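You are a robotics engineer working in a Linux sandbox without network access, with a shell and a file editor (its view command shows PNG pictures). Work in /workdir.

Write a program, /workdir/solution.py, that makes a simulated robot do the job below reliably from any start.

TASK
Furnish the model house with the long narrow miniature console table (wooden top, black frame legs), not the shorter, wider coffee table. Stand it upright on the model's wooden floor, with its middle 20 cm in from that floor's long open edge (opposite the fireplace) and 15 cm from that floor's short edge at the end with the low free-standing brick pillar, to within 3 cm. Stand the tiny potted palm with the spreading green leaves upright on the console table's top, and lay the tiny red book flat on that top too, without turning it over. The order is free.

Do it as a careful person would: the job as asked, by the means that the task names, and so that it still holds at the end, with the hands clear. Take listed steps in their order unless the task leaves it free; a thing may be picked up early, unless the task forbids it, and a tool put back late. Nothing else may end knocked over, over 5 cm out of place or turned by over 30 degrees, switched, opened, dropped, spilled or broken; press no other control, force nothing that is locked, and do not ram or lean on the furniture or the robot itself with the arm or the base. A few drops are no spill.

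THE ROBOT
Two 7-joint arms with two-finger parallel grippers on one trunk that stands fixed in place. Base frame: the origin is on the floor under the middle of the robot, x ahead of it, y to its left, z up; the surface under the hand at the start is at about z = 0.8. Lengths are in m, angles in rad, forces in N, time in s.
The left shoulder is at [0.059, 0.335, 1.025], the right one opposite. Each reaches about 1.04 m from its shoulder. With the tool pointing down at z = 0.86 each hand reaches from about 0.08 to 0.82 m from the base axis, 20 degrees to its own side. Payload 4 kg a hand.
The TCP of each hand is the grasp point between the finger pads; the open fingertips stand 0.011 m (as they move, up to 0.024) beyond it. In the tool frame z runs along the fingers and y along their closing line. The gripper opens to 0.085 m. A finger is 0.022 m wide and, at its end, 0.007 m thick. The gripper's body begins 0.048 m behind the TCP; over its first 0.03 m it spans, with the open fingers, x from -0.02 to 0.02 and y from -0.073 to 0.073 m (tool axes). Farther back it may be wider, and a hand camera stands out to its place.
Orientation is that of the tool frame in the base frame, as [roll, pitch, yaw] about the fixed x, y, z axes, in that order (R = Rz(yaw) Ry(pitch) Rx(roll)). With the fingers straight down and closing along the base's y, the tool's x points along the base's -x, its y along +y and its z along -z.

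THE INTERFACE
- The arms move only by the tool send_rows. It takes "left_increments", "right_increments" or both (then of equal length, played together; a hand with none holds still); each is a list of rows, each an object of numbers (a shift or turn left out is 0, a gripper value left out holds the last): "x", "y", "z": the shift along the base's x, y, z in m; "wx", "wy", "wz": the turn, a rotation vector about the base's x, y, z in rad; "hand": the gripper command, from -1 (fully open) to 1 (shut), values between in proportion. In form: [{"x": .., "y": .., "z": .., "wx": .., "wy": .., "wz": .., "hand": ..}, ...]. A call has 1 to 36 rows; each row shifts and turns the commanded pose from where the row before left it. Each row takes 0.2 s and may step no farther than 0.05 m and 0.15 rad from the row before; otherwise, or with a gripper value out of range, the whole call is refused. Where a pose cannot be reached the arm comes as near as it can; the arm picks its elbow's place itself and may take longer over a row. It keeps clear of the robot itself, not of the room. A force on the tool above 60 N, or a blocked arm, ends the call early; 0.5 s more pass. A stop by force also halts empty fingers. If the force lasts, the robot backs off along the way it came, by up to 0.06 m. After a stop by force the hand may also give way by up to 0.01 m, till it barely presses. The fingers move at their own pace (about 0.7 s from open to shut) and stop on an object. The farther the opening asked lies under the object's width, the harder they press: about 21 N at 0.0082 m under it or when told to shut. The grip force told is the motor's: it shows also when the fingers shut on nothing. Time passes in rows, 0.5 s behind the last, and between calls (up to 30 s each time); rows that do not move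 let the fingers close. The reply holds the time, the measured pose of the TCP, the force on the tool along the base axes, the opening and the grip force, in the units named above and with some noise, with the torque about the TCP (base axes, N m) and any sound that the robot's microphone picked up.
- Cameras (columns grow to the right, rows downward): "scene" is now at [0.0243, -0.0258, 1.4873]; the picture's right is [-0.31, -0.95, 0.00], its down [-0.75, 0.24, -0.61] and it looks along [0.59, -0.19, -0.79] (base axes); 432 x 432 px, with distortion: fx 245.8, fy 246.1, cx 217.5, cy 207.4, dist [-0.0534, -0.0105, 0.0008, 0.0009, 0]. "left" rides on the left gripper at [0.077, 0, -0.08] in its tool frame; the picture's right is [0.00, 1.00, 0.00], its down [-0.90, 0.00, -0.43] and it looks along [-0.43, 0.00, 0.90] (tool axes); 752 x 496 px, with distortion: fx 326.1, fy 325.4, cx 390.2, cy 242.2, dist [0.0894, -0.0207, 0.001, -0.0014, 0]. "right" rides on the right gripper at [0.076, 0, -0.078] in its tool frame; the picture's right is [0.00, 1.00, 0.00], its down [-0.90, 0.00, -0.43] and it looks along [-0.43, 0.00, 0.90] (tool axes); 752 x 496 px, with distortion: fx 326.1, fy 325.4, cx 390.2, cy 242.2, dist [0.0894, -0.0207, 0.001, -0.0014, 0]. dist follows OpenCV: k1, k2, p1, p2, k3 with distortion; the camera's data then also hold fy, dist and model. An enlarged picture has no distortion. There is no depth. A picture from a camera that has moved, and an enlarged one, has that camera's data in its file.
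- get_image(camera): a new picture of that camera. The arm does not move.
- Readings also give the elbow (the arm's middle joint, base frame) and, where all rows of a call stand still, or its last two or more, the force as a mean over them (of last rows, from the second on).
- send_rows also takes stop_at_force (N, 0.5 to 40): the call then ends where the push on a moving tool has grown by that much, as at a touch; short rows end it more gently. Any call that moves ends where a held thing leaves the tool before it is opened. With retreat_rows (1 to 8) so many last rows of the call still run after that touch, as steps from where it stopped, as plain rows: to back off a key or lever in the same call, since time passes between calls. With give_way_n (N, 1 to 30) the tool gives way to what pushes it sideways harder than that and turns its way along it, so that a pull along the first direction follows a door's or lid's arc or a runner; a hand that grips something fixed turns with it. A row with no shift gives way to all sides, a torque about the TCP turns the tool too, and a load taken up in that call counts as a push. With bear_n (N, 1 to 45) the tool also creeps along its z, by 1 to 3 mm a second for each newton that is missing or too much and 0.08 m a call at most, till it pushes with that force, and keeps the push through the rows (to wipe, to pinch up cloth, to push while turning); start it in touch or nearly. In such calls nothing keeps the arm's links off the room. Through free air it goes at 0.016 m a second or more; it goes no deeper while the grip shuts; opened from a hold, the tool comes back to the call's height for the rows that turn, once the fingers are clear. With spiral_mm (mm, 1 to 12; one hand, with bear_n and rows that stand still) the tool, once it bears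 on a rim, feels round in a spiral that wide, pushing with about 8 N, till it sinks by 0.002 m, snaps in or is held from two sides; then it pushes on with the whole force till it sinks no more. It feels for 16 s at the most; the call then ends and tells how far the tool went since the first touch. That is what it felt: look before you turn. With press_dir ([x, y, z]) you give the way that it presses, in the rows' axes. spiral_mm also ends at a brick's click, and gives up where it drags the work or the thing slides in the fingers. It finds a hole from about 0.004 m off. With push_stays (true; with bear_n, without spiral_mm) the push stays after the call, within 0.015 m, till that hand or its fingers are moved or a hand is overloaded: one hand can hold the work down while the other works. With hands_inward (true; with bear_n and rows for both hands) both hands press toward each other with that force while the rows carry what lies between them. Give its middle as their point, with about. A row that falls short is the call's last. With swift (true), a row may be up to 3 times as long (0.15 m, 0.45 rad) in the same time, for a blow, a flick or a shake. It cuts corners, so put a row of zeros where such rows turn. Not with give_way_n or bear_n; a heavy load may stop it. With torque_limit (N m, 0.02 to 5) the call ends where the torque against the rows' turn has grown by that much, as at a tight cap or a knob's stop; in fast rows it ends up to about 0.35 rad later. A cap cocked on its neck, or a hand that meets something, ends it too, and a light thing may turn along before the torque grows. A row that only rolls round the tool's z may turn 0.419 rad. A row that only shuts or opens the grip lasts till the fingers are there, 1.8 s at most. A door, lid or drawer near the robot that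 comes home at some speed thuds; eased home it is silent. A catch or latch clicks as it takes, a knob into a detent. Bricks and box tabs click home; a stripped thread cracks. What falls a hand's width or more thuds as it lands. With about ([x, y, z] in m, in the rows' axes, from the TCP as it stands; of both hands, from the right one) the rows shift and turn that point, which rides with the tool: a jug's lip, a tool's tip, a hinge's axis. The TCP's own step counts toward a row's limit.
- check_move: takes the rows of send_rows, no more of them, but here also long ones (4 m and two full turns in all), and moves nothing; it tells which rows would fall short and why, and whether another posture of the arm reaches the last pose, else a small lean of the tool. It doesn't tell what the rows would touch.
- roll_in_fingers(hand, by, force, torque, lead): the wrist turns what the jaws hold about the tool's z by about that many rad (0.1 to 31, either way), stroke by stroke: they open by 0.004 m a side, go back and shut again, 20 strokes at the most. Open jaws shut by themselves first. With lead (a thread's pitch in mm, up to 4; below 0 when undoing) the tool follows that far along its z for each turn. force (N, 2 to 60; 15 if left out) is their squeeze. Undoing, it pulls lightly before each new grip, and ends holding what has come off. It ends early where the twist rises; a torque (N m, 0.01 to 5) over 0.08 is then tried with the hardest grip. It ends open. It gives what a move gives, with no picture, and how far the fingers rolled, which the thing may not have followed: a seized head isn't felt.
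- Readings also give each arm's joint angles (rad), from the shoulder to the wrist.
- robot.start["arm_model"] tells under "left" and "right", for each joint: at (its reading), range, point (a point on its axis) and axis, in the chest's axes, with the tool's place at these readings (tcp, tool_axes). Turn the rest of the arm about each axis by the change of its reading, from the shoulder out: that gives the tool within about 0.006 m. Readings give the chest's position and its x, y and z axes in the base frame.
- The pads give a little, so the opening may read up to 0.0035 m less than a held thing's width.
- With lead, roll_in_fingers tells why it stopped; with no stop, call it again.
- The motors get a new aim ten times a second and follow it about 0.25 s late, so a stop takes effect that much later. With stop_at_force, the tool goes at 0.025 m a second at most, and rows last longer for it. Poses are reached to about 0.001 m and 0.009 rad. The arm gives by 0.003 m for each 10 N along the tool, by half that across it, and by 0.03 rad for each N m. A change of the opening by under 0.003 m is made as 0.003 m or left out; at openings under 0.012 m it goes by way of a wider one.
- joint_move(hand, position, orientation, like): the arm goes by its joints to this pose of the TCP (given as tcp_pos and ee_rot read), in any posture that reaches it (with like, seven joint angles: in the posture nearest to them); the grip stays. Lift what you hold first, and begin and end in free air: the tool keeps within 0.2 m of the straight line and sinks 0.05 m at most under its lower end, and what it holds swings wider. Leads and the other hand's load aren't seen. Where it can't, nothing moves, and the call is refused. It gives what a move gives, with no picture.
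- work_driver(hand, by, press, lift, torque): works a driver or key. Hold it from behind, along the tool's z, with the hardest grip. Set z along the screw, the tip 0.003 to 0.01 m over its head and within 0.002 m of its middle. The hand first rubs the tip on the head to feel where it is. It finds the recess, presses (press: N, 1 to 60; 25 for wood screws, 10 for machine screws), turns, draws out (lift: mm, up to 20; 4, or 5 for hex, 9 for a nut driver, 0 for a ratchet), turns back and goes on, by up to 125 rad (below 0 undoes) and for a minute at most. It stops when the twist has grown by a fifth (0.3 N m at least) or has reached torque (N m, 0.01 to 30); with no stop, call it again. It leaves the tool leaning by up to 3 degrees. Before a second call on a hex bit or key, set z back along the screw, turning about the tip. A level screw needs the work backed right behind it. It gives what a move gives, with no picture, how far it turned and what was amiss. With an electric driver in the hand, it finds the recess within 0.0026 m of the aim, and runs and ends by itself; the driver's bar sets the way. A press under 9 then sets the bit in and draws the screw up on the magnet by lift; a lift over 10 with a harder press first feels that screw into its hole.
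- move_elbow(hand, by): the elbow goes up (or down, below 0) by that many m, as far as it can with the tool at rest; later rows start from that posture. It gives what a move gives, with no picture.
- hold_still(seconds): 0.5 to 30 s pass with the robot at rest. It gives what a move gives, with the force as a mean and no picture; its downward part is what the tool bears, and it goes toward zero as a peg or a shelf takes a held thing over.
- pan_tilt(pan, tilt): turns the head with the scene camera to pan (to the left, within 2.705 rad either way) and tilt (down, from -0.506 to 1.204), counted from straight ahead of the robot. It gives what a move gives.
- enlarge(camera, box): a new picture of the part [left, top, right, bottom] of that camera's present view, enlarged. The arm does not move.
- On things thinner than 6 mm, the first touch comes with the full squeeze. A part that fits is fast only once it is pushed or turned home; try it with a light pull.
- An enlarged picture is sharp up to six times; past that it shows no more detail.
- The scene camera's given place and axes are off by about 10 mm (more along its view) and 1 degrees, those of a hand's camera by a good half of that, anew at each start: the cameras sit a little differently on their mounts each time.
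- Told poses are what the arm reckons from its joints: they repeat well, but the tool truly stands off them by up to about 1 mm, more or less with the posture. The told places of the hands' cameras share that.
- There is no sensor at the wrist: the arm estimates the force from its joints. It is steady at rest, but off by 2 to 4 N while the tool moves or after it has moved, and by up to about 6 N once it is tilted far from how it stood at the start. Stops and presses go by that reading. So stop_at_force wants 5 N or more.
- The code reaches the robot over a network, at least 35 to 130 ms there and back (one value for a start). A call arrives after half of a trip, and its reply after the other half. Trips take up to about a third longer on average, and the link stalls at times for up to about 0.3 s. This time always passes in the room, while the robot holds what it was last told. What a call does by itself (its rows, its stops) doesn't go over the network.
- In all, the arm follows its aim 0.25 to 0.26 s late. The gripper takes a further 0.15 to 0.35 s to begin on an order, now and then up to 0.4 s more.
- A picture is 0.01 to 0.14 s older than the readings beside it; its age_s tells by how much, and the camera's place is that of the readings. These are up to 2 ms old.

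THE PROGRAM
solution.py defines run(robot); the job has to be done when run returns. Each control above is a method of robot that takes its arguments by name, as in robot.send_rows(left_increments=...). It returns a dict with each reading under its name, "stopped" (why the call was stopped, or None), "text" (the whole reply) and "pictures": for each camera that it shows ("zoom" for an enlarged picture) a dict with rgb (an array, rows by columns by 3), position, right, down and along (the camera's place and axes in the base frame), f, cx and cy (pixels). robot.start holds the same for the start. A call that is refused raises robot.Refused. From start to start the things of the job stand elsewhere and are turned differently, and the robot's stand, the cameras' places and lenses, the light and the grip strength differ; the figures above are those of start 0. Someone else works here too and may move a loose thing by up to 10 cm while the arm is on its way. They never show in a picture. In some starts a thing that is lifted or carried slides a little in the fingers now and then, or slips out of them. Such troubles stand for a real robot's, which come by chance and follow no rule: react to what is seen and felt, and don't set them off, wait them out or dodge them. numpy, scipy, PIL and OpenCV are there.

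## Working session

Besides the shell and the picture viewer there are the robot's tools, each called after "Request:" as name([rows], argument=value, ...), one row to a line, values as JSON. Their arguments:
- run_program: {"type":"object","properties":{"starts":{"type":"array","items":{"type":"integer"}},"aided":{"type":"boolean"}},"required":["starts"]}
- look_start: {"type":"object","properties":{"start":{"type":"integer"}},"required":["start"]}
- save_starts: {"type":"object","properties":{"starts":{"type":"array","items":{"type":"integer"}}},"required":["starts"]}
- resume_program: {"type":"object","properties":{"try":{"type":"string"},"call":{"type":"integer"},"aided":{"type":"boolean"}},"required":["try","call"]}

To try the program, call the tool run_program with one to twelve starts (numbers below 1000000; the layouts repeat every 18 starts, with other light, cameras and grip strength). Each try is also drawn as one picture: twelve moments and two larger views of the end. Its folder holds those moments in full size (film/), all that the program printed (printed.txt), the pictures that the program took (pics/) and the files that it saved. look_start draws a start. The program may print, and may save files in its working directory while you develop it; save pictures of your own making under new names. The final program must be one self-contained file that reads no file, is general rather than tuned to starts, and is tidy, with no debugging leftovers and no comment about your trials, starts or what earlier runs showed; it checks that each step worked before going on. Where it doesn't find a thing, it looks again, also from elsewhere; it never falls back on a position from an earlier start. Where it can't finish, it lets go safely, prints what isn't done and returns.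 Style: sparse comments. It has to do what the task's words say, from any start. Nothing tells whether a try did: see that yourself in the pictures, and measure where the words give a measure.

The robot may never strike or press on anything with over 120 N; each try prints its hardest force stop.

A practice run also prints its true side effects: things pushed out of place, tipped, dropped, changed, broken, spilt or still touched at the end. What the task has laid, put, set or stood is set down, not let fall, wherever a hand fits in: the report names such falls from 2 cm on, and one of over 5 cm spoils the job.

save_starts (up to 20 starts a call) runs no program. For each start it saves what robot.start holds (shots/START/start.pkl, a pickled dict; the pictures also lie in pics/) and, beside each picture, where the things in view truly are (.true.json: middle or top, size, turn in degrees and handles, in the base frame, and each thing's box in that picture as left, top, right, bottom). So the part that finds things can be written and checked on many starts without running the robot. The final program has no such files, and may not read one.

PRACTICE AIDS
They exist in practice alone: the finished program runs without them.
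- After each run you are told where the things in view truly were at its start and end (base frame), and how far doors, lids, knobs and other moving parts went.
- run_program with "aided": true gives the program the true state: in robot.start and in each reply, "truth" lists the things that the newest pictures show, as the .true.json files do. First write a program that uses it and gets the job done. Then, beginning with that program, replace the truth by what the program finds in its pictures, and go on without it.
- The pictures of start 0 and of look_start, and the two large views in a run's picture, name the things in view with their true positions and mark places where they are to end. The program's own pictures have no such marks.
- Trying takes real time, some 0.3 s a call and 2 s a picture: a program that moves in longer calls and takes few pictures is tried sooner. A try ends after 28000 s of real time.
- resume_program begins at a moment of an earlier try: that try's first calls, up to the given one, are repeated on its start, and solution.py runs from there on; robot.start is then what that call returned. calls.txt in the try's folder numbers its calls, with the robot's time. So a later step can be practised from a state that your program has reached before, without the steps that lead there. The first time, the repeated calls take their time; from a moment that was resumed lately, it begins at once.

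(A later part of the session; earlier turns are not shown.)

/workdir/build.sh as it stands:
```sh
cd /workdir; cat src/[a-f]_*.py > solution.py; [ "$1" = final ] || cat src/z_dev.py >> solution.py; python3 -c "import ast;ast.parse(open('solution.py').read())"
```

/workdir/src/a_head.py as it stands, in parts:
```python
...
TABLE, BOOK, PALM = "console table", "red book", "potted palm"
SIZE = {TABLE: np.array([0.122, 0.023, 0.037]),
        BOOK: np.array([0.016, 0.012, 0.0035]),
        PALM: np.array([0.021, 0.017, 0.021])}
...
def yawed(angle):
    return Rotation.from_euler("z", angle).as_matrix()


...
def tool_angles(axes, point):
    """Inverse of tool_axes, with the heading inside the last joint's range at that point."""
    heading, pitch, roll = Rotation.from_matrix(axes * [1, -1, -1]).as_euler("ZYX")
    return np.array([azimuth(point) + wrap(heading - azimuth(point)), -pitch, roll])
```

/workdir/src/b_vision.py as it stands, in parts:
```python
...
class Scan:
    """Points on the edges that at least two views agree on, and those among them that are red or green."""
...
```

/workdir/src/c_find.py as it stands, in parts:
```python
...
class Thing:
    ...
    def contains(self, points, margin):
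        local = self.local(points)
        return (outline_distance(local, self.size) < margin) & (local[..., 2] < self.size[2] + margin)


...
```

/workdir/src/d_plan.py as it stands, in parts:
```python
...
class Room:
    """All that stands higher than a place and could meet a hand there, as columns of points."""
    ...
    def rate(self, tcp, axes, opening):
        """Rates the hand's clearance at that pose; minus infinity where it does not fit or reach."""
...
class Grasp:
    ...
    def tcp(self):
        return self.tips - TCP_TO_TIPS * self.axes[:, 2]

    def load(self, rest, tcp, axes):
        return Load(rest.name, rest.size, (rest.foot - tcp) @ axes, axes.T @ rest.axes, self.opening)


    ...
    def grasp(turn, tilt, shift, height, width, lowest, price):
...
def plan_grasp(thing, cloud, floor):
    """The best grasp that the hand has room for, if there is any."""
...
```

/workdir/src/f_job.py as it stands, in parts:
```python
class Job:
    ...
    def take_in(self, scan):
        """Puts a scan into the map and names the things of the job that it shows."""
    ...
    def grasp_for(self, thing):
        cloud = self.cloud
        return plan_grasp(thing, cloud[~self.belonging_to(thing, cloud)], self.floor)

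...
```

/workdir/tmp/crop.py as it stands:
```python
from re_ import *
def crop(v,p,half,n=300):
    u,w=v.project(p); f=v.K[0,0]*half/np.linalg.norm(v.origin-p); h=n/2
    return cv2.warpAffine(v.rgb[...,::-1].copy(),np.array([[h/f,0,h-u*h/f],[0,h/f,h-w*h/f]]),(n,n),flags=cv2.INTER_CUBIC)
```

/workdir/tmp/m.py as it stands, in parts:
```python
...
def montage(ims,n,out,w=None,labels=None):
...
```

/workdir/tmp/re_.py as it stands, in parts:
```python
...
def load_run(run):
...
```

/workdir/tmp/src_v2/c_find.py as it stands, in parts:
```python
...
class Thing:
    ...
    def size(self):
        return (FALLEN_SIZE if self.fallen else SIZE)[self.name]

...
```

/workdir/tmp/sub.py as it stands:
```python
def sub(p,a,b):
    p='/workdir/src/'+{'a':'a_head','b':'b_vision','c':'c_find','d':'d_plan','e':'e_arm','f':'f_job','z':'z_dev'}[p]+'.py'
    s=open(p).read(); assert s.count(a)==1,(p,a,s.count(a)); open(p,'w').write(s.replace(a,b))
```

```bash
cd /workdir && for r in 034_start159 035_start161; do awk -F'[# ]' '$2>230' runs/$r/dev.txt | grep "picked\|carried\|left the tool\|SETBACK" | sed 's/stopped in row . (left hand): the held thing left the tool; the commanded p/slip/; s/potted //' | cut -c1-130; echo; done
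```

```text
#239 picked palm [0.4517, -0.1139, 0.84] [0.698, -0.0, 0.0016] 0.0203 17.1 ([0.45, -0.117, 0.818], 145.0, 79)
#241 carried palm [0.4706, -0.0982, 0.8486] [1.196, -0.003, 0.0006] 0.0203 17.6 ([0.47, -0.102, 0.826], 174.0, 79)
#274 picked palm [0.4731, -0.0881, 0.84] [-1.887, 0.792, 0.0016] 0.0203 18.6 ([0.469, -0.102, 0.818], 175.0, 79)
#279    stop: slip [0.4596, -0.1001, 0.867] 0.0168 0.0
#311 picked palm [0.4483, -0.0866, 0.8411] [-2.4, 0.789, -0.0006] 0.02 17.5 ([0.439, -0.097, 0.819], -43.0, 77)
#322 carried palm [0.4757, -0.088, 0.8519] [1.194, -0.567, -0.0086] 0.02 17.4 ([0.469, -0.105, 0.834], 166.0, 2)
#357 picked palm [0.4695, -0.1044, 0.8379] [-1.864, 0.005, 0.0004] 0.02 17.7 ([0.469, -0.105, 0.823], 166.0, 0)
#358    stop: slip [0.4697, -0.1078, 0.8517] 0.0163 0.0
#386 picked palm [0.4738, -0.1035, 0.8397] [0.057, -0.002, 0.0016] 0.0203 18.2 ([0.471, -0.104, 0.818], 106.0, 79)
#388 carried palm [0.4696, -0.0981, 0.8492] [1.195, 0.004, -0.0016] 0.0203 18.3 ([0.469, -0.101, 0.827], 171.0, 79)
#421 picked palm [0.4738, -0.088, 0.8402] [-1.934, 0.794, -0.0006] 0.0203 17.0 ([0.469, -0.102, 0.818], 172.0, 79)
#422    stop: slip [0.4691, -0.0561, 0.8581] 0.0173 0.0
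#464 picked palm [0.5022, -0.022, 0.8266] [-1.763, 0.002, -0.0006] 0.0176 18.5 ([0.504, -0.026, 0.81], 151.0, 163)
#471 carried palm [0.4967, -0.082, 0.8438] [-1.939, 1.08, 0.0016] 0.0176 18.0 ([0.494, -0.098, 0.838], 136.0, 120)
#504 picked palm [0.492, -0.0992, 0.8421] [1.023, 0.3, -0.0016] 0.0195 17.9 ([0.497, -0.091, 0.819], 148.0, 77)
#506 carried palm [0.4715, -0.0917, 0.8514] [-1.944, 0.304, -0.0016] 0.0195 17.4 ([0.468, -0.102, 0.829], -22.0, 77)
#540 picked palm [0.4732, -0.0884, 0.8413] [-2.009, 0.796, 0.0036] 0.02 16.8 ([0.468, -0.102, 0.819], -22.0, 77)
#547    stop: slip [0.4661, -0.0745, 0.8641] 0.0176 0.1
#577 picked palm [0.4736, -0.084, 0.8406] [-1.546, -0.0, -0.0016] 0.0184 17.2 ([0.473, -0.081, 0.819], -11.0, 74)
#579 carried palm [0.4706, -0.0975, 0.8488] [1.201, 0.002, -0.0016] 0.0184 16.5 ([0.471, -0.101, 0.827], 146.0, 74)
#613 picked palm [0.4739, -0.089, 0.8404] [-2.002, 0.789, -0.0016] 0.0184 19.3 ([0.469, -0.102, 0.819], 142.0, 74)
#623 carried palm [0.4754, -0.0878, 0.8513] [1.196, -0.567, -0.0066] 0.0184 19.1 ([0.469, -0.104, 0.833], -58.0, 5)
#658 picked palm [0.4691, -0.1035, 0.8387] [0.08, -0.002, 0.0006] 0.02 18.3 ([0.469, -0.105, 0.823], -58.0, 0)
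#660 carried palm [0.4536, -0.1956, 0.8853] [0.0, -0.0, 0.0016] 0.02 17.9 ([0.454, -0.197, 0.869], -62.0, 0)

#238 picked palm [0.5177, -0.085, 0.8367] [0.316, -0.002, -0.0016] 0.0204 17.6 ([0.513, -0.086, 0.818], 117.0, 79)
#240 carried palm [0.5216, -0.0998, 0.8461] [1.197, -0.0, -0.0086] 0.0204 17.9 ([0.519, -0.104, 0.827], 167.0, 79)
#274 picked palm [0.5253, -0.0926, 0.8375] [-2.051, 0.789, 0.0056] 0.0204 17.8 ([0.519, -0.104, 0.818], 166.0, 79)
#278    stop: slip [0.5093, -0.0843, 0.8621] 0.0168 0.0
#306 picked palm [0.506, -0.0743, 0.8371] [0.513, -0.002, -0.0076] 0.0204 17.5 ([0.502, -0.077, 0.819], -58.0, 77)
#308 carried palm [0.5215, -0.0989, 0.8451] [1.196, -0.002, -0.0036] 0.0199 16.7 ([0.521, -0.105, 0.828], -8.0, 76)
#341 picked palm [0.521, -0.0909, 0.8368] [-1.747, 0.787, 0.0016] 0.0204 17.5 ([0.52, -0.105, 0.819], -7.0, 77)
#345    stop: slip [0.5122, -0.0759, 0.8622] 0.0168 0.2
#374 picked palm [0.4934, -0.0677, 0.8387] [-0.942, 0.009, 0.0016] 0.0204 17.3 ([0.492, -0.064, 0.818], 45.0, 79)
#376 carried palm [0.5214, -0.0997, 0.8443] [1.199, 0.005, -0.0016] 0.0204 19.8 ([0.519, -0.103, 0.823], 168.0, 79)
#409 picked palm [0.526, -0.0916, 0.8374] [-2.03, 0.794, 0.0006] 0.0204 17.3 ([0.52, -0.104, 0.818], 166.0, 79)
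#416    stop: slip [0.525, -0.0873, 0.8588] 0.0187 0.1
#449 picked palm [0.4879, -0.0977, 0.8383] [-0.192, 0.007, 0.0016] 0.0163 16.6 ([0.487, -0.098, 0.822], 157.0, 175)
#456 carried palm [0.5477, -0.0831, 0.8411] [-1.948, 1.082, 0.0026] 0.0161 15.4 ([0.543, -0.095, 0.833], 49.0, 116)
#490 picked palm [0.5417, -0.0849, 0.8396] [-1.345, 0.148, 0.0006] 0.0168 15.0 ([0.542, -0.084, 0.821], -44.0, 74)
#492 carried palm [0.5215, -0.1013, 0.8463] [1.449, 0.15, -0.0036] 0.0168 15.4 ([0.52, -0.102, 0.827], 116.0, 74)
#527 picked palm [0.523, -0.09, 0.8373] [-1.909, 0.787, 0.0086] 0.0161 16.4 ([0.519, -0.103, 0.819], 89.0, 73)
#533    stop: slip [0.5219, -0.0811, 0.8622] 0.0108 0.0
#561 picked palm [0.5346, -0.1108, 0.8383] [0.632, 0.004, 0.0036] 0.0173 19.6 ([0.534, -0.112, 0.823], -138.0, 175)
#570    stop: slip [0.5511, -0.0796, 0.8532] 0.0084 0.0
#603 picked palm [0.5475, -0.0924, 0.8383] [-0.221, -0.15, -0.0016] 0.0173 18.9 ([0.54, -0.09, 0.819], 50.0, 74)
#605 carried palm [0.5225, -0.095, 0.8469] [1.457, -0.148, 0.0016] 0.0168 18.1 ([0.52, -0.103, 0.826], 140.0, 68)
#639 picked palm [0.5233, -0.0897, 0.8374] [-1.989, 0.792, -0.0026] 0.0185 15.7 ([0.518, -0.103, 0.819], 143.0, 74)
#649 carried palm [0.5252, -0.0894, 0.8498] [1.197, -0.566, -0.0006] 0.0175 23.6 ([0.52, -0.103, 0.832], -73.0, 11)
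#683 picked palm [0.5218, -0.1047, 0.8363] [-0.026, -0.0, 0.0006] 0.0199 17.4 ([0.521, -0.105, 0.823], -70.0, 0)
#685 carried palm [0.5058, -0.1976, 0.881] [0.002, 0.002, -0.0006] 0.0199 17.2 ([0.505, -0.198, 0.868], -69.0, 0)
```

```bash
cd /workdir/tmp && python - <<'E'
from sub import sub
sub('a','TRIES = 20','TRIES = 30')
E
sh ../build.sh; cat > l163.py <<'E'
from crop import *
ims=[];lab=[]
job,calls,view,Z=load_run('033_start163'); n=len(calls); low=[k for k in range(n) if Z[k]<1.1]; print([(k,calls[k]) for k in low])
k=low[2]
for k0 in (k-28,k-20,k-12,k-4):
    scan=Scan([view(j) for j in range(k0,k0+4)],job.bench,job.tint); b=job.take_in(scan).get(BOOK); g=b and job.grasp_for(b)
    print(k0,b and (b.foot.round(4),round(b.yaw,2)),g and (g.tcp.round(4),tool_angles(g.axes,g.tcp).round(2),g.opening))
    if k0==k-12: pickle.dump((b,job.cloud,job.floor),open('c163.pkl','wb'))
ims+=[crop(view(k-2),b.foot,.06),crop(view(k-1),b.foot,.06),cv2.resize(view(k).rgb[...,::-1],(300,198))]; lab+=['163']*3
job,calls,view,Z=load_run('033_start162')
for k in (35,44,53,62,71,79,88,97,106): ims.append(crop(view(k),np.array([.47,.15,.8]),.06)); lab.append('162 %d'%k)
montage(ims,4,'a.png',None,lab)
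E
python l163.py
```

```text
[(27, (60, 112.4)), (36, (87, 165.7)), (113, (244, 395.2)), (122, (274, 451.1))]
85 (array([0.6027, 0.147 , 0.8003]), np.float64(0.93)) None
93 (array([0.6028, 0.1471, 0.8006]), np.float64(0.93)) None
101 (array([0.6027, 0.1472, 0.8015]), np.float64(0.93)) None
109 (array([0.6029, 0.1471, 0.7999]), np.float64(0.93)) (array([0.6065, 0.1519, 0.8239]), array([ 0.93, -0.  ,  0.  ]), np.float64(0.018000000000000002))
```

View /workdir/tmp/a.png

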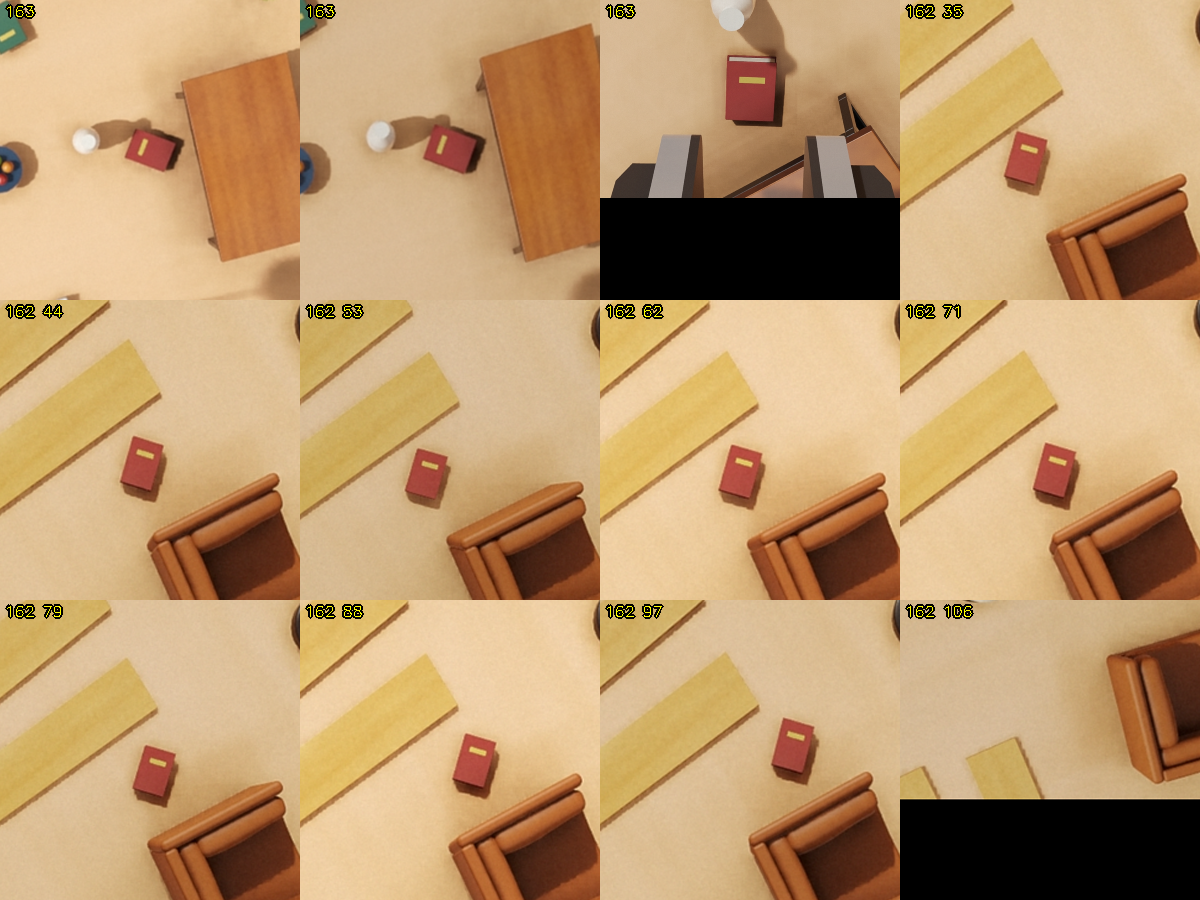

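```bash
cd /workdir/tmp && cp -r ../src src_before_skew && python - <<'E'
from sub import sub
sub('d','''        return [grasp(turn, tilt, shift + np.clip(tilt / 40, -0.007, 0.007), 0.002, thing.size[1 - k % 2], 0,
                      k % 2 + 24 * abs(tilt) + 300 * abs(shift))
                for (k, turn), tilt in itertools.product(quarters, (0, 0.1, 0.2, -0.2, 0.35, -0.35, 0.5))
                for shift in np.arange(-2, 3) * (0.003 if abs(tilt) < 0.15 else 0.0015)]
''','''        square = [grasp(turn, tilt, shift + np.clip(tilt / 40, -0.007, 0.007), 0.002, thing.size[1 - k % 2], 0,
                        k % 2 + 24 * abs(tilt) + 300 * abs(shift))
                  for (k, turn), tilt in itertools.product(quarters, (0, 0.1, 0.2, -0.2, 0.35, -0.35, 0.5))
                  for shift in np.arange(-2, 3) * (0.003 if abs(tilt) < 0.15 else 0.0015)]
        return square + [grasp(turn, 0, shift, 0.002, abs(yawed(turn)[:, 1]) @ thing.size, 0, 3.5 + 300 * abs(shift))
                         for turn in np.arange(24) * np.pi / 12 for shift in np.arange(-2, 3) * 0.0025]
''')
sub('f','''        for opening in width - (0.0065 if thing.name == BOOK else 0.0035) - 0.0032 * np.arange(5):
''','''        for opening in [SIZE[BOOK][1] - 0.0065] if thing.name == BOOK else width - 0.0035 - 0.0032 * np.arange(5):
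''')
E
sh ../build.sh; cat > c163.py <<'E'
from crop import *
b,cloud,floor=pickle.load(open('c163.pkl','rb')); c=cloud[~b.contains(cloud,.003)]; t0=time.time(); g=plan_grasp(b,c,floor)
print(time.time()-t0,g and (g.tcp,tool_angles(g.axes,g.tcp),g.width,g.opening,Room(c,floor,b.place).rate(g.tcp,g.axes,g.opening)))
for run in sorted(glob.glob('/workdir/runs/03[13]_*')):
    run=os.path.basename(run)
    if run[-3:] not in ('162','145','147','156','155','150'): continue
    job,calls,view,Z=load_run(run)
    scan=Scan([view(j) for j in range(32,36)],job.bench,job.tint); b=job.take_in(scan).get(BOOK); g=b and job.grasp_for(b)
    print(run,b and (b.foot.round(4),round(b.yaw,2)),g and (g.tcp.round(4),tool_angles(g.axes,g.tcp).round(2),round(g.width,4),round(g.opening,4)))
E
python c163.py
```

```text
1.461679220199585 (array([0.60323762, 0.15214986, 0.82546181]), array([-1.68523292, -0.        ,  0.        ]), np.float64(0.018392304845413262), np.float64(0.02839230484541326), np.float64(7.363750254392399))
031_start145 (array([0.5283, 0.1613, 0.8005]), np.float64(1.22)) (array([0.5283, 0.1613, 0.8245]), array([ 0.69, -0.  ,  0.  ]), np.float64(0.0184), np.float64(0.0284))
031_start147 (array([0.5992, 0.0678, 0.799 ]), np.float64(2.17)) (array([0.6026, 0.0629, 0.823 ]), array([-0.97, -0.  ,  0.  ]), np.float64(0.012), np.float64(0.018))
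031_start150 (array([0.4466, 0.2325, 0.7985]), np.float64(2.91)) (array([0.4524, 0.2312, 0.8225]), array([-0.23, -0.  ,  0.  ]), np.float64(0.012), np.float64(0.022))
033_start155 (array([0.4492, 0.2244, 0.7996]), np.float64(0.49)) (array([0.4492, 0.2244, 0.8236]), array([-0.03, -0.  ,  0.  ]), np.float64(0.0184), np.float64(0.0284))
033_start156 (array([0.3932, 0.2539, 0.7997]), np.float64(2.89)) (array([0.3933, 0.2489, 0.8237]), array([-1.56, -0.  ,  0.  ]), np.float64(0.0186), np.float64(0.0286))
033_start162 (array([0.4605, 0.1525, 0.7992]), np.float64(0.71)) (array([0.4601, 0.1475, 0.8232]), array([-1.65, -0.  ,  0.  ]), np.float64(0.0198), np.float64(0.0298))
```

Request:
run_program(starts=[0,18,145,156,11], aided=true)

```text
start 0: the program ran to its end; ended at 271 s after 142 calls; force stops 0; side effects: none; picture: runs/036_start0/film.png
truly, at the start (base frame, m): miniature console table middle [0.61, 0.0, 0.818], turned 92.0 degrees; model right room floor top [0.485, -0.15, 0.812], turned 90.0 degrees; miniature potted palm middle [0.549, 0.114, 0.811], turned -29.0 degrees; miniature console top top [0.61, 0.0, 0.837], turned 92.0 degrees; miniature book middle [0.461, 0.152, 0.802], turned -50.0 degrees; resin armchair print middle [0.465, 0.311, 0.822], turned -180.0 degrees; miniature floor lamp middle [0.545, 0.15, 0.841], turned 90.0 degrees; soft dusting brush middle [0.575, 0.246, 0.805], turned 179.0 degrees; floor veneer strip middle [0.43, 0.207, 0.801], turned -178.0 degrees; miniature box tree middle [0.353, -0.313, 0.928], turned 90.0 degrees; floor veneer strip middle [0.43, 0.175, 0.801], turned -180.0 degrees; steel drip tray middle [0.465, 0.346, 0.806], turned 90.0 degrees; resin footstool print middle [0.465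, 0.386, 0.815], turned -180.0 degrees; keep box lid middle [0.294, 0.2, 0.858], turned to -0.0 degrees (shut 0.0, open 105.0); miniature armchair middle [0.47, 0.095, 0.818], turned 170.0 degrees; miniature fruit bowl middle [0.615, 0.155, 0.804], turned 90.0 degrees
truly, at the end (base frame, m): miniature console table middle [0.499, -0.198, 0.831], turned 90.0 degrees; model right room floor top [0.485, -0.15, 0.812], turned 90.0 degrees; miniature potted palm middle [0.501, -0.197, 0.86], turned -155.0 degrees; miniature console top top [0.499, -0.198, 0.849], turned 90.0 degrees; miniature book middle [0.464, -0.198, 0.851], turned -89.0 degrees; miniature armchair middle [0.475, 0.015, 0.818], turned -175.0 degrees; miniature armchair middle [0.47, 0.095, 0.818], turned 170.0 degrees; miniature coffee table middle [0.59, 0.065, 0.81], turned 87.0 degrees; miniature rug middle [0.326, 0.038, 0.801], its own corners [[0.396, -0.017, 0.801], [0.397, 0.082, 0.801], [0.258, 0.09, 0.801], [0.257, -0.008, 0.801]], 100% lying open; miniature grey sofa middle [0.506, -0.305, 0.832], turned 94.0 degrees; miniature floor lamp middle [0.545, 0.15, 0.841], turned 90.0 degrees; miniature vase middle [0.615, 0.12, 0.808], turned 90.0 degrees; floor veneer strip middle [0.43, 0.175, 0.801], turned -180.0 degrees; miniature cushion middle [0.718, -0.008, 0.804], turned 102.0 degrees; model house middle [0.5, -0.41, 1.006], turned 90.0 degrees; miniature fruit bowl middle [0.615, 0.155, 0.804], turned 90.0 degrees
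truly, parts that move: keep box lid turns from 0 (shut) to 105 (open) degrees: -0 at the start, -0 to -0 on the way, -0 at the end; miniature lamp switch slides from 0 (shut) to 4 (open) mm: 0 at the start, 0 to 0 on the way, 0 at the end; curing box door turns from 0 (shut) to 115 (open) degrees: 0 at the start, 0 to 0 on the way, 0 at the end
Done.

start 18: the program ran to its end; ended at 684 s after 398 calls; force stops 0; side effects: none; picture: runs/036_start18/film.png
truly, at the start (base frame, m): miniature console table middle [0.61, 0.0, 0.818], turned 92.0 degrees; model right room floor top [0.485, -0.15, 0.812], turned 90.0 degrees; miniature potted palm middle [0.549, 0.114, 0.811], turned -29.0 degrees; miniature console top top [0.61, 0.0, 0.837], turned 92.0 degrees; miniature book middle [0.461, 0.152, 0.802], turned -50.0 degrees; miniature grey sofa middle [0.507, -0.305, 0.832], turned 94.0 degrees; model house middle [0.5, -0.41, 1.006], turned 90.0 degrees; miniature log middle [0.363, -0.32, 0.844], turned 90.0 degrees; miniature log middle [0.362, -0.328, 0.847], turned 90.0 degrees; miniature log middle [0.361, -0.335, 0.844], turned 90.0 degrees; miniature log middle [0.361, -0.315, 0.834], turned 90.0 degrees; miniature log middle [0.363, -0.334, 0.835], turned 90.0 degrees; miniature log middle [0.364, -0.327, 0.834], turned 90.0 degrees; miniature log middle [0.362, -0.34, 0.834], turned 90.0 degrees; keep box lid middle [0.294, 0.2, 0.858], turned to -0.0 degrees (shut 0.0, open 105.0); resin armchair print middle [0.465, 0.311, 0.822], turned -180.0 degrees
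truly, at the end (base frame, m): miniature console table middle [0.501, -0.197, 0.831], turned 90.0 degrees; model right room floor top [0.485, -0.15, 0.812], turned 90.0 degrees; miniature potted palm middle [0.549, 0.114, 0.811], turned -29.0 degrees; miniature console top top [0.501, -0.197, 0.849], turned 90.0 degrees; miniature book middle [0.461, -0.196, 0.851], turned -89.0 degrees; miniature armchair middle [0.475, 0.015, 0.818], turned -175.0 degrees; miniature coffee table middle [0.59, 0.065, 0.81], turned 87.0 degrees; miniature armchair middle [0.47, 0.095, 0.818], turned 170.0 degrees; miniature grey sofa middle [0.507, -0.305, 0.832], turned 94.0 degrees; miniature rug middle [0.326, 0.038, 0.801], its own corners [[0.396, -0.016, 0.801], [0.396, 0.082, 0.801], [0.258, 0.09, 0.801], [0.257, -0.008, 0.801]], 100% lying open; miniature floor lamp middle [0.545, 0.15, 0.841], turned 90.0 degrees; miniature vase middle [0.615, 0.12, 0.808], turned 90.0 degrees; model house middle [0.5, -0.41, 1.006], turned 90.0 degrees; floor veneer strip middle [0.43, 0.175, 0.801], turned -180.0 degrees; miniature fruit bowl middle [0.615, 0.155, 0.804], turned 90.0 degrees; miniature cushion middle [0.746, 0.026, 0.804], turned 58.0 degrees
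truly, parts that move: keep box lid turns from 0 (shut) to 105 (open) degrees: -0 at the start, -0 to -0 on the way, -0 at the end; miniature lamp switch slides from 0 (shut) to 4 (open) mm: 0 at the start, 0 to 0 on the way, 0 at the end; curing box door turns from 0 (shut) to 115 (open) degrees: 0 at the start, 0 to 0 on the way, 0 at the end
Setback: the potted palm was not found
Setback: the potted palm was not found
Not done: potted palm

start 145: the program ran to its end; ended at 300 s after 168 calls; force stops 0; side effects: none; picture: runs/036_start145/film.png
truly, at the start (base frame, m): miniature console table middle [0.625, 0.047, 0.818], turned 92.0 degrees; model right room floor top [0.485, -0.1, 0.812], turned 90.0 degrees; miniature potted palm middle [0.651, 0.095, 0.811], turned -167.0 degrees; miniature console top top [0.625, 0.047, 0.837], turned 92.0 degrees; miniature book middle [0.529, 0.161, 0.802], turned -22.0 degrees; miniature grey sofa middle [0.507, -0.255, 0.832], turned 94.0 degrees; model house middle [0.5, -0.36, 1.006], turned 90.0 degrees; miniature log middle [0.363, -0.27, 0.844], turned 90.0 degrees; miniature log middle [0.362, -0.278, 0.847], turned 90.0 degrees; miniature log middle [0.361, -0.285, 0.844], turned 90.0 degrees; miniature log middle [0.361, -0.27, 0.836], turned 90.0 degrees; miniature log middle [0.361, -0.265, 0.834], turned 90.0 degrees; miniature log middle [0.363, -0.284, 0.835], turned 90.0 degrees; miniature log middle [0.364, -0.277, 0.834], turned 90.0 degrees; miniature log middle [0.362, -0.29, 0.834], turned 90.0 degrees; miniature floor lamp middle [0.545, 0.2, 0.841], turned 90.0 degrees
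truly, at the end (base frame, m): miniature console table middle [0.501, -0.149, 0.831], turned 90.0 degrees; model right room floor top [0.485, -0.1, 0.812], turned 90.0 degrees; miniature potted palm middle [0.506, -0.147, 0.86], turned -173.0 degrees; miniature console top top [0.501, -0.149, 0.849], turned 90.0 degrees; miniature book middle [0.474, -0.149, 0.851], turned -120.0 degrees; miniature armchair middle [0.475, 0.065, 0.818], turned -175.0 degrees; miniature rug middle [0.326, 0.088, 0.801], its own corners [[0.396, 0.034, 0.801], [0.396, 0.132, 0.801], [0.258, 0.14, 0.801], [0.257, 0.042, 0.801]], 100% lying open; miniature armchair middle [0.47, 0.145, 0.818], turned 170.0 degrees; miniature grey sofa middle [0.507, -0.255, 0.832], turned 94.0 degrees; miniature coffee table middle [0.59, 0.115, 0.81], turned 87.0 degrees; miniature floor lamp middle [0.545, 0.2, 0.841], turned 90.0 degrees; model house middle [0.5, -0.36, 1.006], turned 90.0 degrees; floor veneer strip middle [0.43, 0.225, 0.801], turned -180.0 degrees; keep box lid middle [0.294, 0.25, 0.858], turned to -0.0 degrees (shut 0.0, open 105.0); miniature vase middle [0.615, 0.17, 0.808], turned 90.0 degrees; floor veneer strip middle [0.43, 0.257, 0.801], turned -178.0 degrees
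truly, parts that move: keep box lid turns from 0 (shut) to 105 (open) degrees: -0 at the start, -0 to -0 on the way, -0 at the end; miniature lamp switch slides from 0 (shut) to 4 (open) mm: 0 at the start, 0 to 0 on the way, 0 at the end
Setback: the console table slipped out
Done.

start 156: the program ran to its end; ended at 299 s after 169 calls; force stops 0; side effects: none; picture: runs/036_start156/film.png
truly, at the start (base frame, m): miniature console table middle [0.557, 0.085, 0.818], turned 92.0 degrees; model right room floor top [0.435, -0.05, 0.812], turned 90.0 degrees; miniature potted palm middle [0.706, 0.181, 0.811], turned -168.0 degrees; miniature console top top [0.557, 0.085, 0.837], turned 92.0 degrees; miniature book middle [0.394, 0.253, 0.802], turned -104.0 degrees; miniature grey sofa middle [0.456, -0.205, 0.832], turned 94.0 degrees; miniature floor lamp middle [0.495, 0.25, 0.841], turned 90.0 degrees; resin armchair print middle [0.415, 0.411, 0.822], turned -180.0 degrees; soft dusting brush middle [0.525, 0.346, 0.805], turned 179.0 degrees; floor veneer strip middle [0.38, 0.307, 0.801], turned -178.0 degrees; floor veneer strip middle [0.38, 0.275, 0.801], turned -180.0 degrees; miniature armchair middle [0.42, 0.195, 0.818], turned 170.0 degrees; model house middle [0.45, -0.31, 1.006], turned 90.0 degrees; keep box lid middle [0.244, 0.3, 0.858], turned to -0.0 degrees (shut 0.0, open 105.0); steel drip tray middle [0.415, 0.446, 0.806], turned 90.0 degrees; miniature fruit bowl middle [0.565, 0.255, 0.804], turned 90.0 degrees
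truly, at the end (base frame, m): miniature console table middle [0.446, -0.098, 0.831], turned 90.0 degrees; model right room floor top [0.435, -0.05, 0.812], turned 90.0 degrees; miniature potted palm middle [0.451, -0.098, 0.86], turned -173.0 degrees; miniature console top top [0.446, -0.098, 0.849], turned 90.0 degrees; miniature book middle [0.409, -0.097, 0.851], turned -76.0 degrees; miniature armchair middle [0.425, 0.115, 0.818], turned -175.0 degrees; miniature rug middle [0.276, 0.138, 0.801], its own corners [[0.346, 0.084, 0.801], [0.346, 0.182, 0.801], [0.208, 0.19, 0.801], [0.207, 0.092, 0.801]], 100% lying open; miniature armchair middle [0.42, 0.195, 0.818], turned 170.0 degrees; miniature grey sofa middle [0.456, -0.205, 0.832], turned 94.0 degrees; miniature coffee table middle [0.54, 0.165, 0.81], turned 87.0 degrees; miniature floor lamp middle [0.495, 0.25, 0.841], turned 90.0 degrees; model house middle [0.45, -0.31, 1.006], turned 90.0 degrees; floor veneer strip middle [0.38, 0.275, 0.801], turned -180.0 degrees; miniature vase middle [0.565, 0.22, 0.808], turned 90.0 degrees; keep box lid middle [0.244, 0.3, 0.858], turned to -0.0 degrees (shut 0.0, open 105.0); floor veneer strip middle [0.38, 0.307, 0.801], turned -178.0 degrees
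truly, parts that move: keep box lid turns from 0 (shut) to 105 (open) degrees: -0 at the start, -0 to -0 on the way, -0 at the end; miniature lamp switch slides from 0 (shut) to 4 (open) mm: 0 at the start, 0 to 0 on the way, 0 at the end
Setback: the console table slipped out
Done.

start 11: the program ran to its end; ended at 252 s after 142 calls; force stops 0; side effects: none; picture: runs/036_start11/film.png
truly, at the start (base frame, m): miniature console table middle [0.529, 0.032, 0.818], turned 92.0 degrees; model right room floor top [0.435, -0.1, 0.812], turned 90.0 degrees; miniature potted palm middle [0.617, 0.135, 0.811], turned -120.0 degrees; miniature console top top [0.529, 0.032, 0.837], turned 92.0 degrees; miniature book middle [0.449, 0.225, 0.802], turned 119.0 degrees; miniature box tree middle [0.303, -0.263, 0.928], turned 90.0 degrees; miniature grey sofa middle [0.457, -0.255, 0.832], turned 94.0 degrees; keep box lid middle [0.244, 0.25, 0.858], turned to -0.0 degrees (shut 0.0, open 105.0); miniature log middle [0.313, -0.27, 0.844], turned 90.0 degrees; miniature log middle [0.312, -0.278, 0.847], turned 90.0 degrees; miniature floor lamp middle [0.495, 0.2, 0.841], turned 90.0 degrees; model house middle [0.45, -0.36, 1.006], turned 90.0 degrees; miniature log middle [0.311, -0.285, 0.844], turned 90.0 degrees; miniature log middle [0.313, -0.284, 0.835], turned 90.0 degrees; floor veneer strip middle [0.38, 0.257, 0.801], turned -178.0 degrees; floor veneer strip middle [0.38, 0.225, 0.801], turned -180.0 degrees
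truly, at the end (base frame, m): miniature console table middle [0.452, -0.149, 0.831], turned 91.0 degrees; model right room floor top [0.435, -0.1, 0.812], turned 90.0 degrees; miniature potted palm middle [0.456, -0.15, 0.86], turned -79.0 degrees; miniature console top top [0.452, -0.149, 0.849], turned 91.0 degrees; miniature book middle [0.423, -0.153, 0.851], turned 60.0 degrees; miniature armchair middle [0.425, 0.065, 0.818], turned -175.0 degrees; miniature armchair middle [0.42, 0.145, 0.818], turned 170.0 degrees; miniature coffee table middle [0.54, 0.115, 0.81], turned 87.0 degrees; miniature rug middle [0.276, 0.088, 0.801], its own corners [[0.346, 0.034, 0.801], [0.346, 0.132, 0.801], [0.208, 0.14, 0.801], [0.207, 0.042, 0.801]], 100% lying open; miniature grey sofa middle [0.457, -0.255, 0.832], turned 94.0 degrees; miniature floor lamp middle [0.495, 0.2, 0.841], turned 90.0 degrees; miniature vase middle [0.565, 0.17, 0.808], turned 90.0 degrees; model house middle [0.45, -0.36, 1.006], turned 90.0 degrees; floor veneer strip middle [0.38, 0.225, 0.801], turned -180.0 degrees; miniature fruit bowl middle [0.565, 0.205, 0.804], turned 90.0 degrees; keep box lid middle [0.244, 0.25, 0.858], turned to -0.0 degrees (shut 0.0, open 105.0)
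truly, parts that move: keep box lid turns from 0 (shut) to 105 (open) degrees: -0 at the start, -0 to -0 on the way, -0 at the end; miniature lamp switch slides from 0 (shut) to 4 (open) mm: 0 at the start, 0 to 0 on the way, 0 at the end
Done.
```

```bash
cd /workdir && for r in runs/036_*; do echo $r; grep -A4 "grasp red\|carried red" $r/dev.txt | grep "red book\|touch\|left the tool\|limit" | sed 's/stopped in row . (left hand): the held thing left the tool; the commanded p/slip/' | cut -c1-140; done
```

```text
runs/036_start0
#86 grasp red book [0.4597, 0.1482, 0.8243] [-1.6514, -0.0, 0.0] 0.0198 0.0298 left 0 rate 12.3
#91 touch True off -1.4
#94 picked red book [0.4602, 0.1479, 0.8239] [-1.649, -0.0, 0.0016] 0.0196 20.9 ([0.461, 0.152, 0.802], -49.0, 0)
#97 carried red book [0.4604, -0.2001, 0.8806] [-2.354, 0.002, -0.0004] 0.0196 21.2 ([0.464, -0.197, 0.859], -90.0, 0)
#98 touch True off -0.8
runs/036_start11
#86 grasp red book [0.449, 0.2245, 0.822] [-0.0276, -0.0, 0.0] 0.0184 0.0284 left 0 rate 12.3
#91 touch True off 1.5
#94 picked red book [0.4493, 0.2248, 0.8241] [-0.033, 0.003, -0.0056] 0.0115 20.9 ([0.458, 0.225, 0.802], 89.0, 0)
#97 carried red book [0.4154, -0.1487, 0.8796] [-0.524, -0.0, -0.0076] 0.0115 20.7 ([0.423, -0.153, 0.857], 61.0, 0)
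#98 touch True off 0.8
runs/036_start145
#113 grasp red book [0.5286, 0.1612, 0.8242] [0.6929, -0.0, 0.0] 0.0184 0.0284 left 0 rate 13.0
#118 touch False off -0.8
#121 picked red book [0.5283, 0.1624, 0.824] [0.693, -0.0, -0.0006] 0.0116 17.4 ([0.526, 0.161, 0.802], -50.0, 0)
#124 carried red book [0.4753, -0.15, 0.8791] [-0.527, 0.004, -0.0056] 0.0116 17.3 ([0.473, -0.149, 0.857], -120.0, 0)
#125 touch True off 0.4
runs/036_start156
#113 grasp red book [0.3935, 0.2488, 0.8238] [-1.5533, -0.0, 0.0] 0.0186 0.0286 left 0 rate 13.6
#118 touch True off -0.0
#121 picked red book [0.3934, 0.2485, 0.8243] [-1.557, 0.004, 0.0036] 0.016 20.8 ([0.393, 0.255, 0.802], -90.0, 0)
#124 carried red book [0.4108, -0.1025, 0.881] [-1.312, 0.002, 0.0016] 0.016 21.0 ([0.409, -0.096, 0.858], -76.0, 0)
#125 touch True off 0.2
runs/036_start18
#86 grasp red book [0.4601, 0.1473, 0.8256] [-1.6487, -0.0, 0.0] 0.0198 0.0298 left 0 rate 12.6
#91 touch False off -1.7
#94 picked red book [0.4601, 0.1469, 0.8245] [-1.649, -0.0, 0.0006] 0.0195 36.2 ([0.46, 0.152, 0.802], -50.0, 0)
#97 carried red book [0.4574, -0.1997, 0.8792] [-2.358, -0.0, -0.0036] 0.0195 35.8 ([0.461, -0.196, 0.857], -90.0, 0)
#98 touch True off 0.6
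```

```bash
cd /workdir; wc -l src/*.py; ls runs/036_start18; cat runs/036_start18/dev.txt | head -40; cat runs/036_start18/printed.txt
```

```text
   85 src/a_head.py
  186 src/b_vision.py
  447 src/c_find.py
  270 src/d_plan.py
  120 src/e_arm.py
  332 src/f_job.py
   66 src/z_dev.py
 1506 total
calls.txt
dev.txt
elbow.txt
film
film.png
held.pkl
pics
printed.txt
scan041.pkl
scan049.pkl
scan057.pkl
scan078.pkl
scan086.pkl
scan110.pkl
scan120.pkl
scan158.pkl
scan166.pkl
scan174.pkl
scan182.pkl
scan190.pkl
scan198.pkl
scan206.pkl
scan214.pkl
scan222.pkl
scan230.pkl
scan238.pkl
scan246.pkl
scan254.pkl
scan264.pkl
scan302.pkl
scan310.pkl
scan318.pkl
scan326.pkl
scan334.pkl
scan342.pkl
scan350.pkl
scan358.pkl
scan366.pkl
scan374.pkl
scan382.pkl
scan390.pkl
scan398.pkl
solution.py
way063.pkl
way094.pkl
#41 scan 19 ('table', [0.6103, 0.0014, 0.8008], 2, 0, ([0.61, 0.0, 0.818], 92.0, 0)) (' book', [0.4606, 0.1522, 0.8004], 41, 0, ([0.461, 0.152, 0.802], -50.0, 0))
#41 survey 0.8018 [0.5015, -0.1959, 0.8138] [-0.5252, 0.4096, -6.6936, -6.7197, -7.4772, 4.1244]
#49 scan 4
#49 undone ['console table', 'red book', 'potted palm']
#57 scan 4 ('table', [0.6101, 0.0009, 0.8008], 2, 0, ([0.61, 0.0, 0.818], 92.0, 0))
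#57 grasp console table [0.6101, 0.0009, 0.8458] [0.0349, -0.0, 0.0] 0.023 0.033 left 0 rate 14.0
#60 offset 0.0
#63 picked console table [0.6097, 0.0003, 0.8461] [0.036, 0.002, -0.0056] 0.0235 20.9 ([0.61, 0.0, 0.819], 92.0, 0)
#63 place [0.5015, -0.1959, 0.8138] 0.0
#63 way 20 len 0.24 z [20, 31, 31, 30, 30, 30, 29]
#65 carried console table [0.5012, -0.1963, 0.8734] [0.002, -0.0, -0.0036] 0.0235 20.4 ([0.501, -0.197, 0.846], 90.0, 0)
#66    stop: stopped in row 20 (left hand): the force on the tool changed by as much as  [0.5013, -0.1965, 0.8582] 0.0235 20.5
#66 touch True off -0.7
#78 scan 4 ('table', [0.5009, -0.1962, 0.8138], 0, 0, ([0.501, -0.197, 0.831], 90.0, 0))
#78 undone ['red book', 'potted palm']
#86 scan 4 (' book', [0.4605, 0.1523, 0.8016], 41, 0, ([0.461, 0.152, 0.802], -50.0, 0))
#86 grasp red book [0.4601, 0.1473, 0.8256] [-1.6487, -0.0, 0.0] 0.0198 0.0298 left 0 rate 12.6
#89 offset 8.574103524160952e-05
#91 touch False off -1.7
#94 picked red book [0.4601, 0.1469, 0.8245] [-1.649, -0.0, 0.0006] 0.0195 36.2 ([0.46, 0.152, 0.802], -50.0, 0)
#94 place [0.4609, -0.1962, 0.8508] 0.0
#94 way 39 len 0.51 z [18, 18, 14, 34, 32, 32, 27, 15, 25, 25, 25, 65, 65]
#97 carried red book [0.4574, -0.1997, 0.8792] [-2.358, -0.0, -0.0036] 0.0195 35.8 ([0.461, -0.196, 0.857], -90.0, 0)
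#98    stop: stopped in row 12 (left hand): the force on the tool changed by as much as  [0.4572, -0.1997, 0.8737] 0.0195 35.9
#98 touch True off 0.6
#110 scan 4 ('table', [0.5009, -0.1964, 0.8134], 0, 0, ([0.501, -0.197, 0.831], 90.0, 0)) (' book', [0.4611, -0.1955, 0.8499], 1, 0, ([0.461, -0.196, 0.851], -89.0, 0))
#110 undone ['potted palm']
#120 scan 4
#158 scan 19 ('table', [0.5306, -0.1724, 0.8124], 0, 0, ([0.501, -0.197, 0.831], 90.0, 0))
#158 survey 0.8018 [0.5015, -0.1959, 0.8138] [-0.5252, 0.4096, -6.6936, -6.7197, -7.4772, 4.1244]
#166 scan 4
#174 scan 4 ('table', [0.5003, -0.1963, 0.8131], 0, 0, ([0.501, -0.197, 0.831], 90.0, 0)) (' book', [0.4612, -0.1949, 0.8501], 1, 0, ([0.461, -0.196, 0.851], -89.0, 0))
#182 scan 4
#190 scan 4
#198 scan 4
#206 scan 4
#214 scan 4
#222 scan 4
#230 scan 4
#238 scan 4 ('table', [0.5002, -0.1965, 0.8135], 0, 0, ([0.501, -0.197, 0.831], 90.0, 0)) (' book', [0.4611, -0.1955, 0.8498], 1, 0, ([0.461, -0.196, 0.851], -89.0, 0))
Setback: the potted palm was not found
Setback: the potted palm was not found
Not done: potted palm
```

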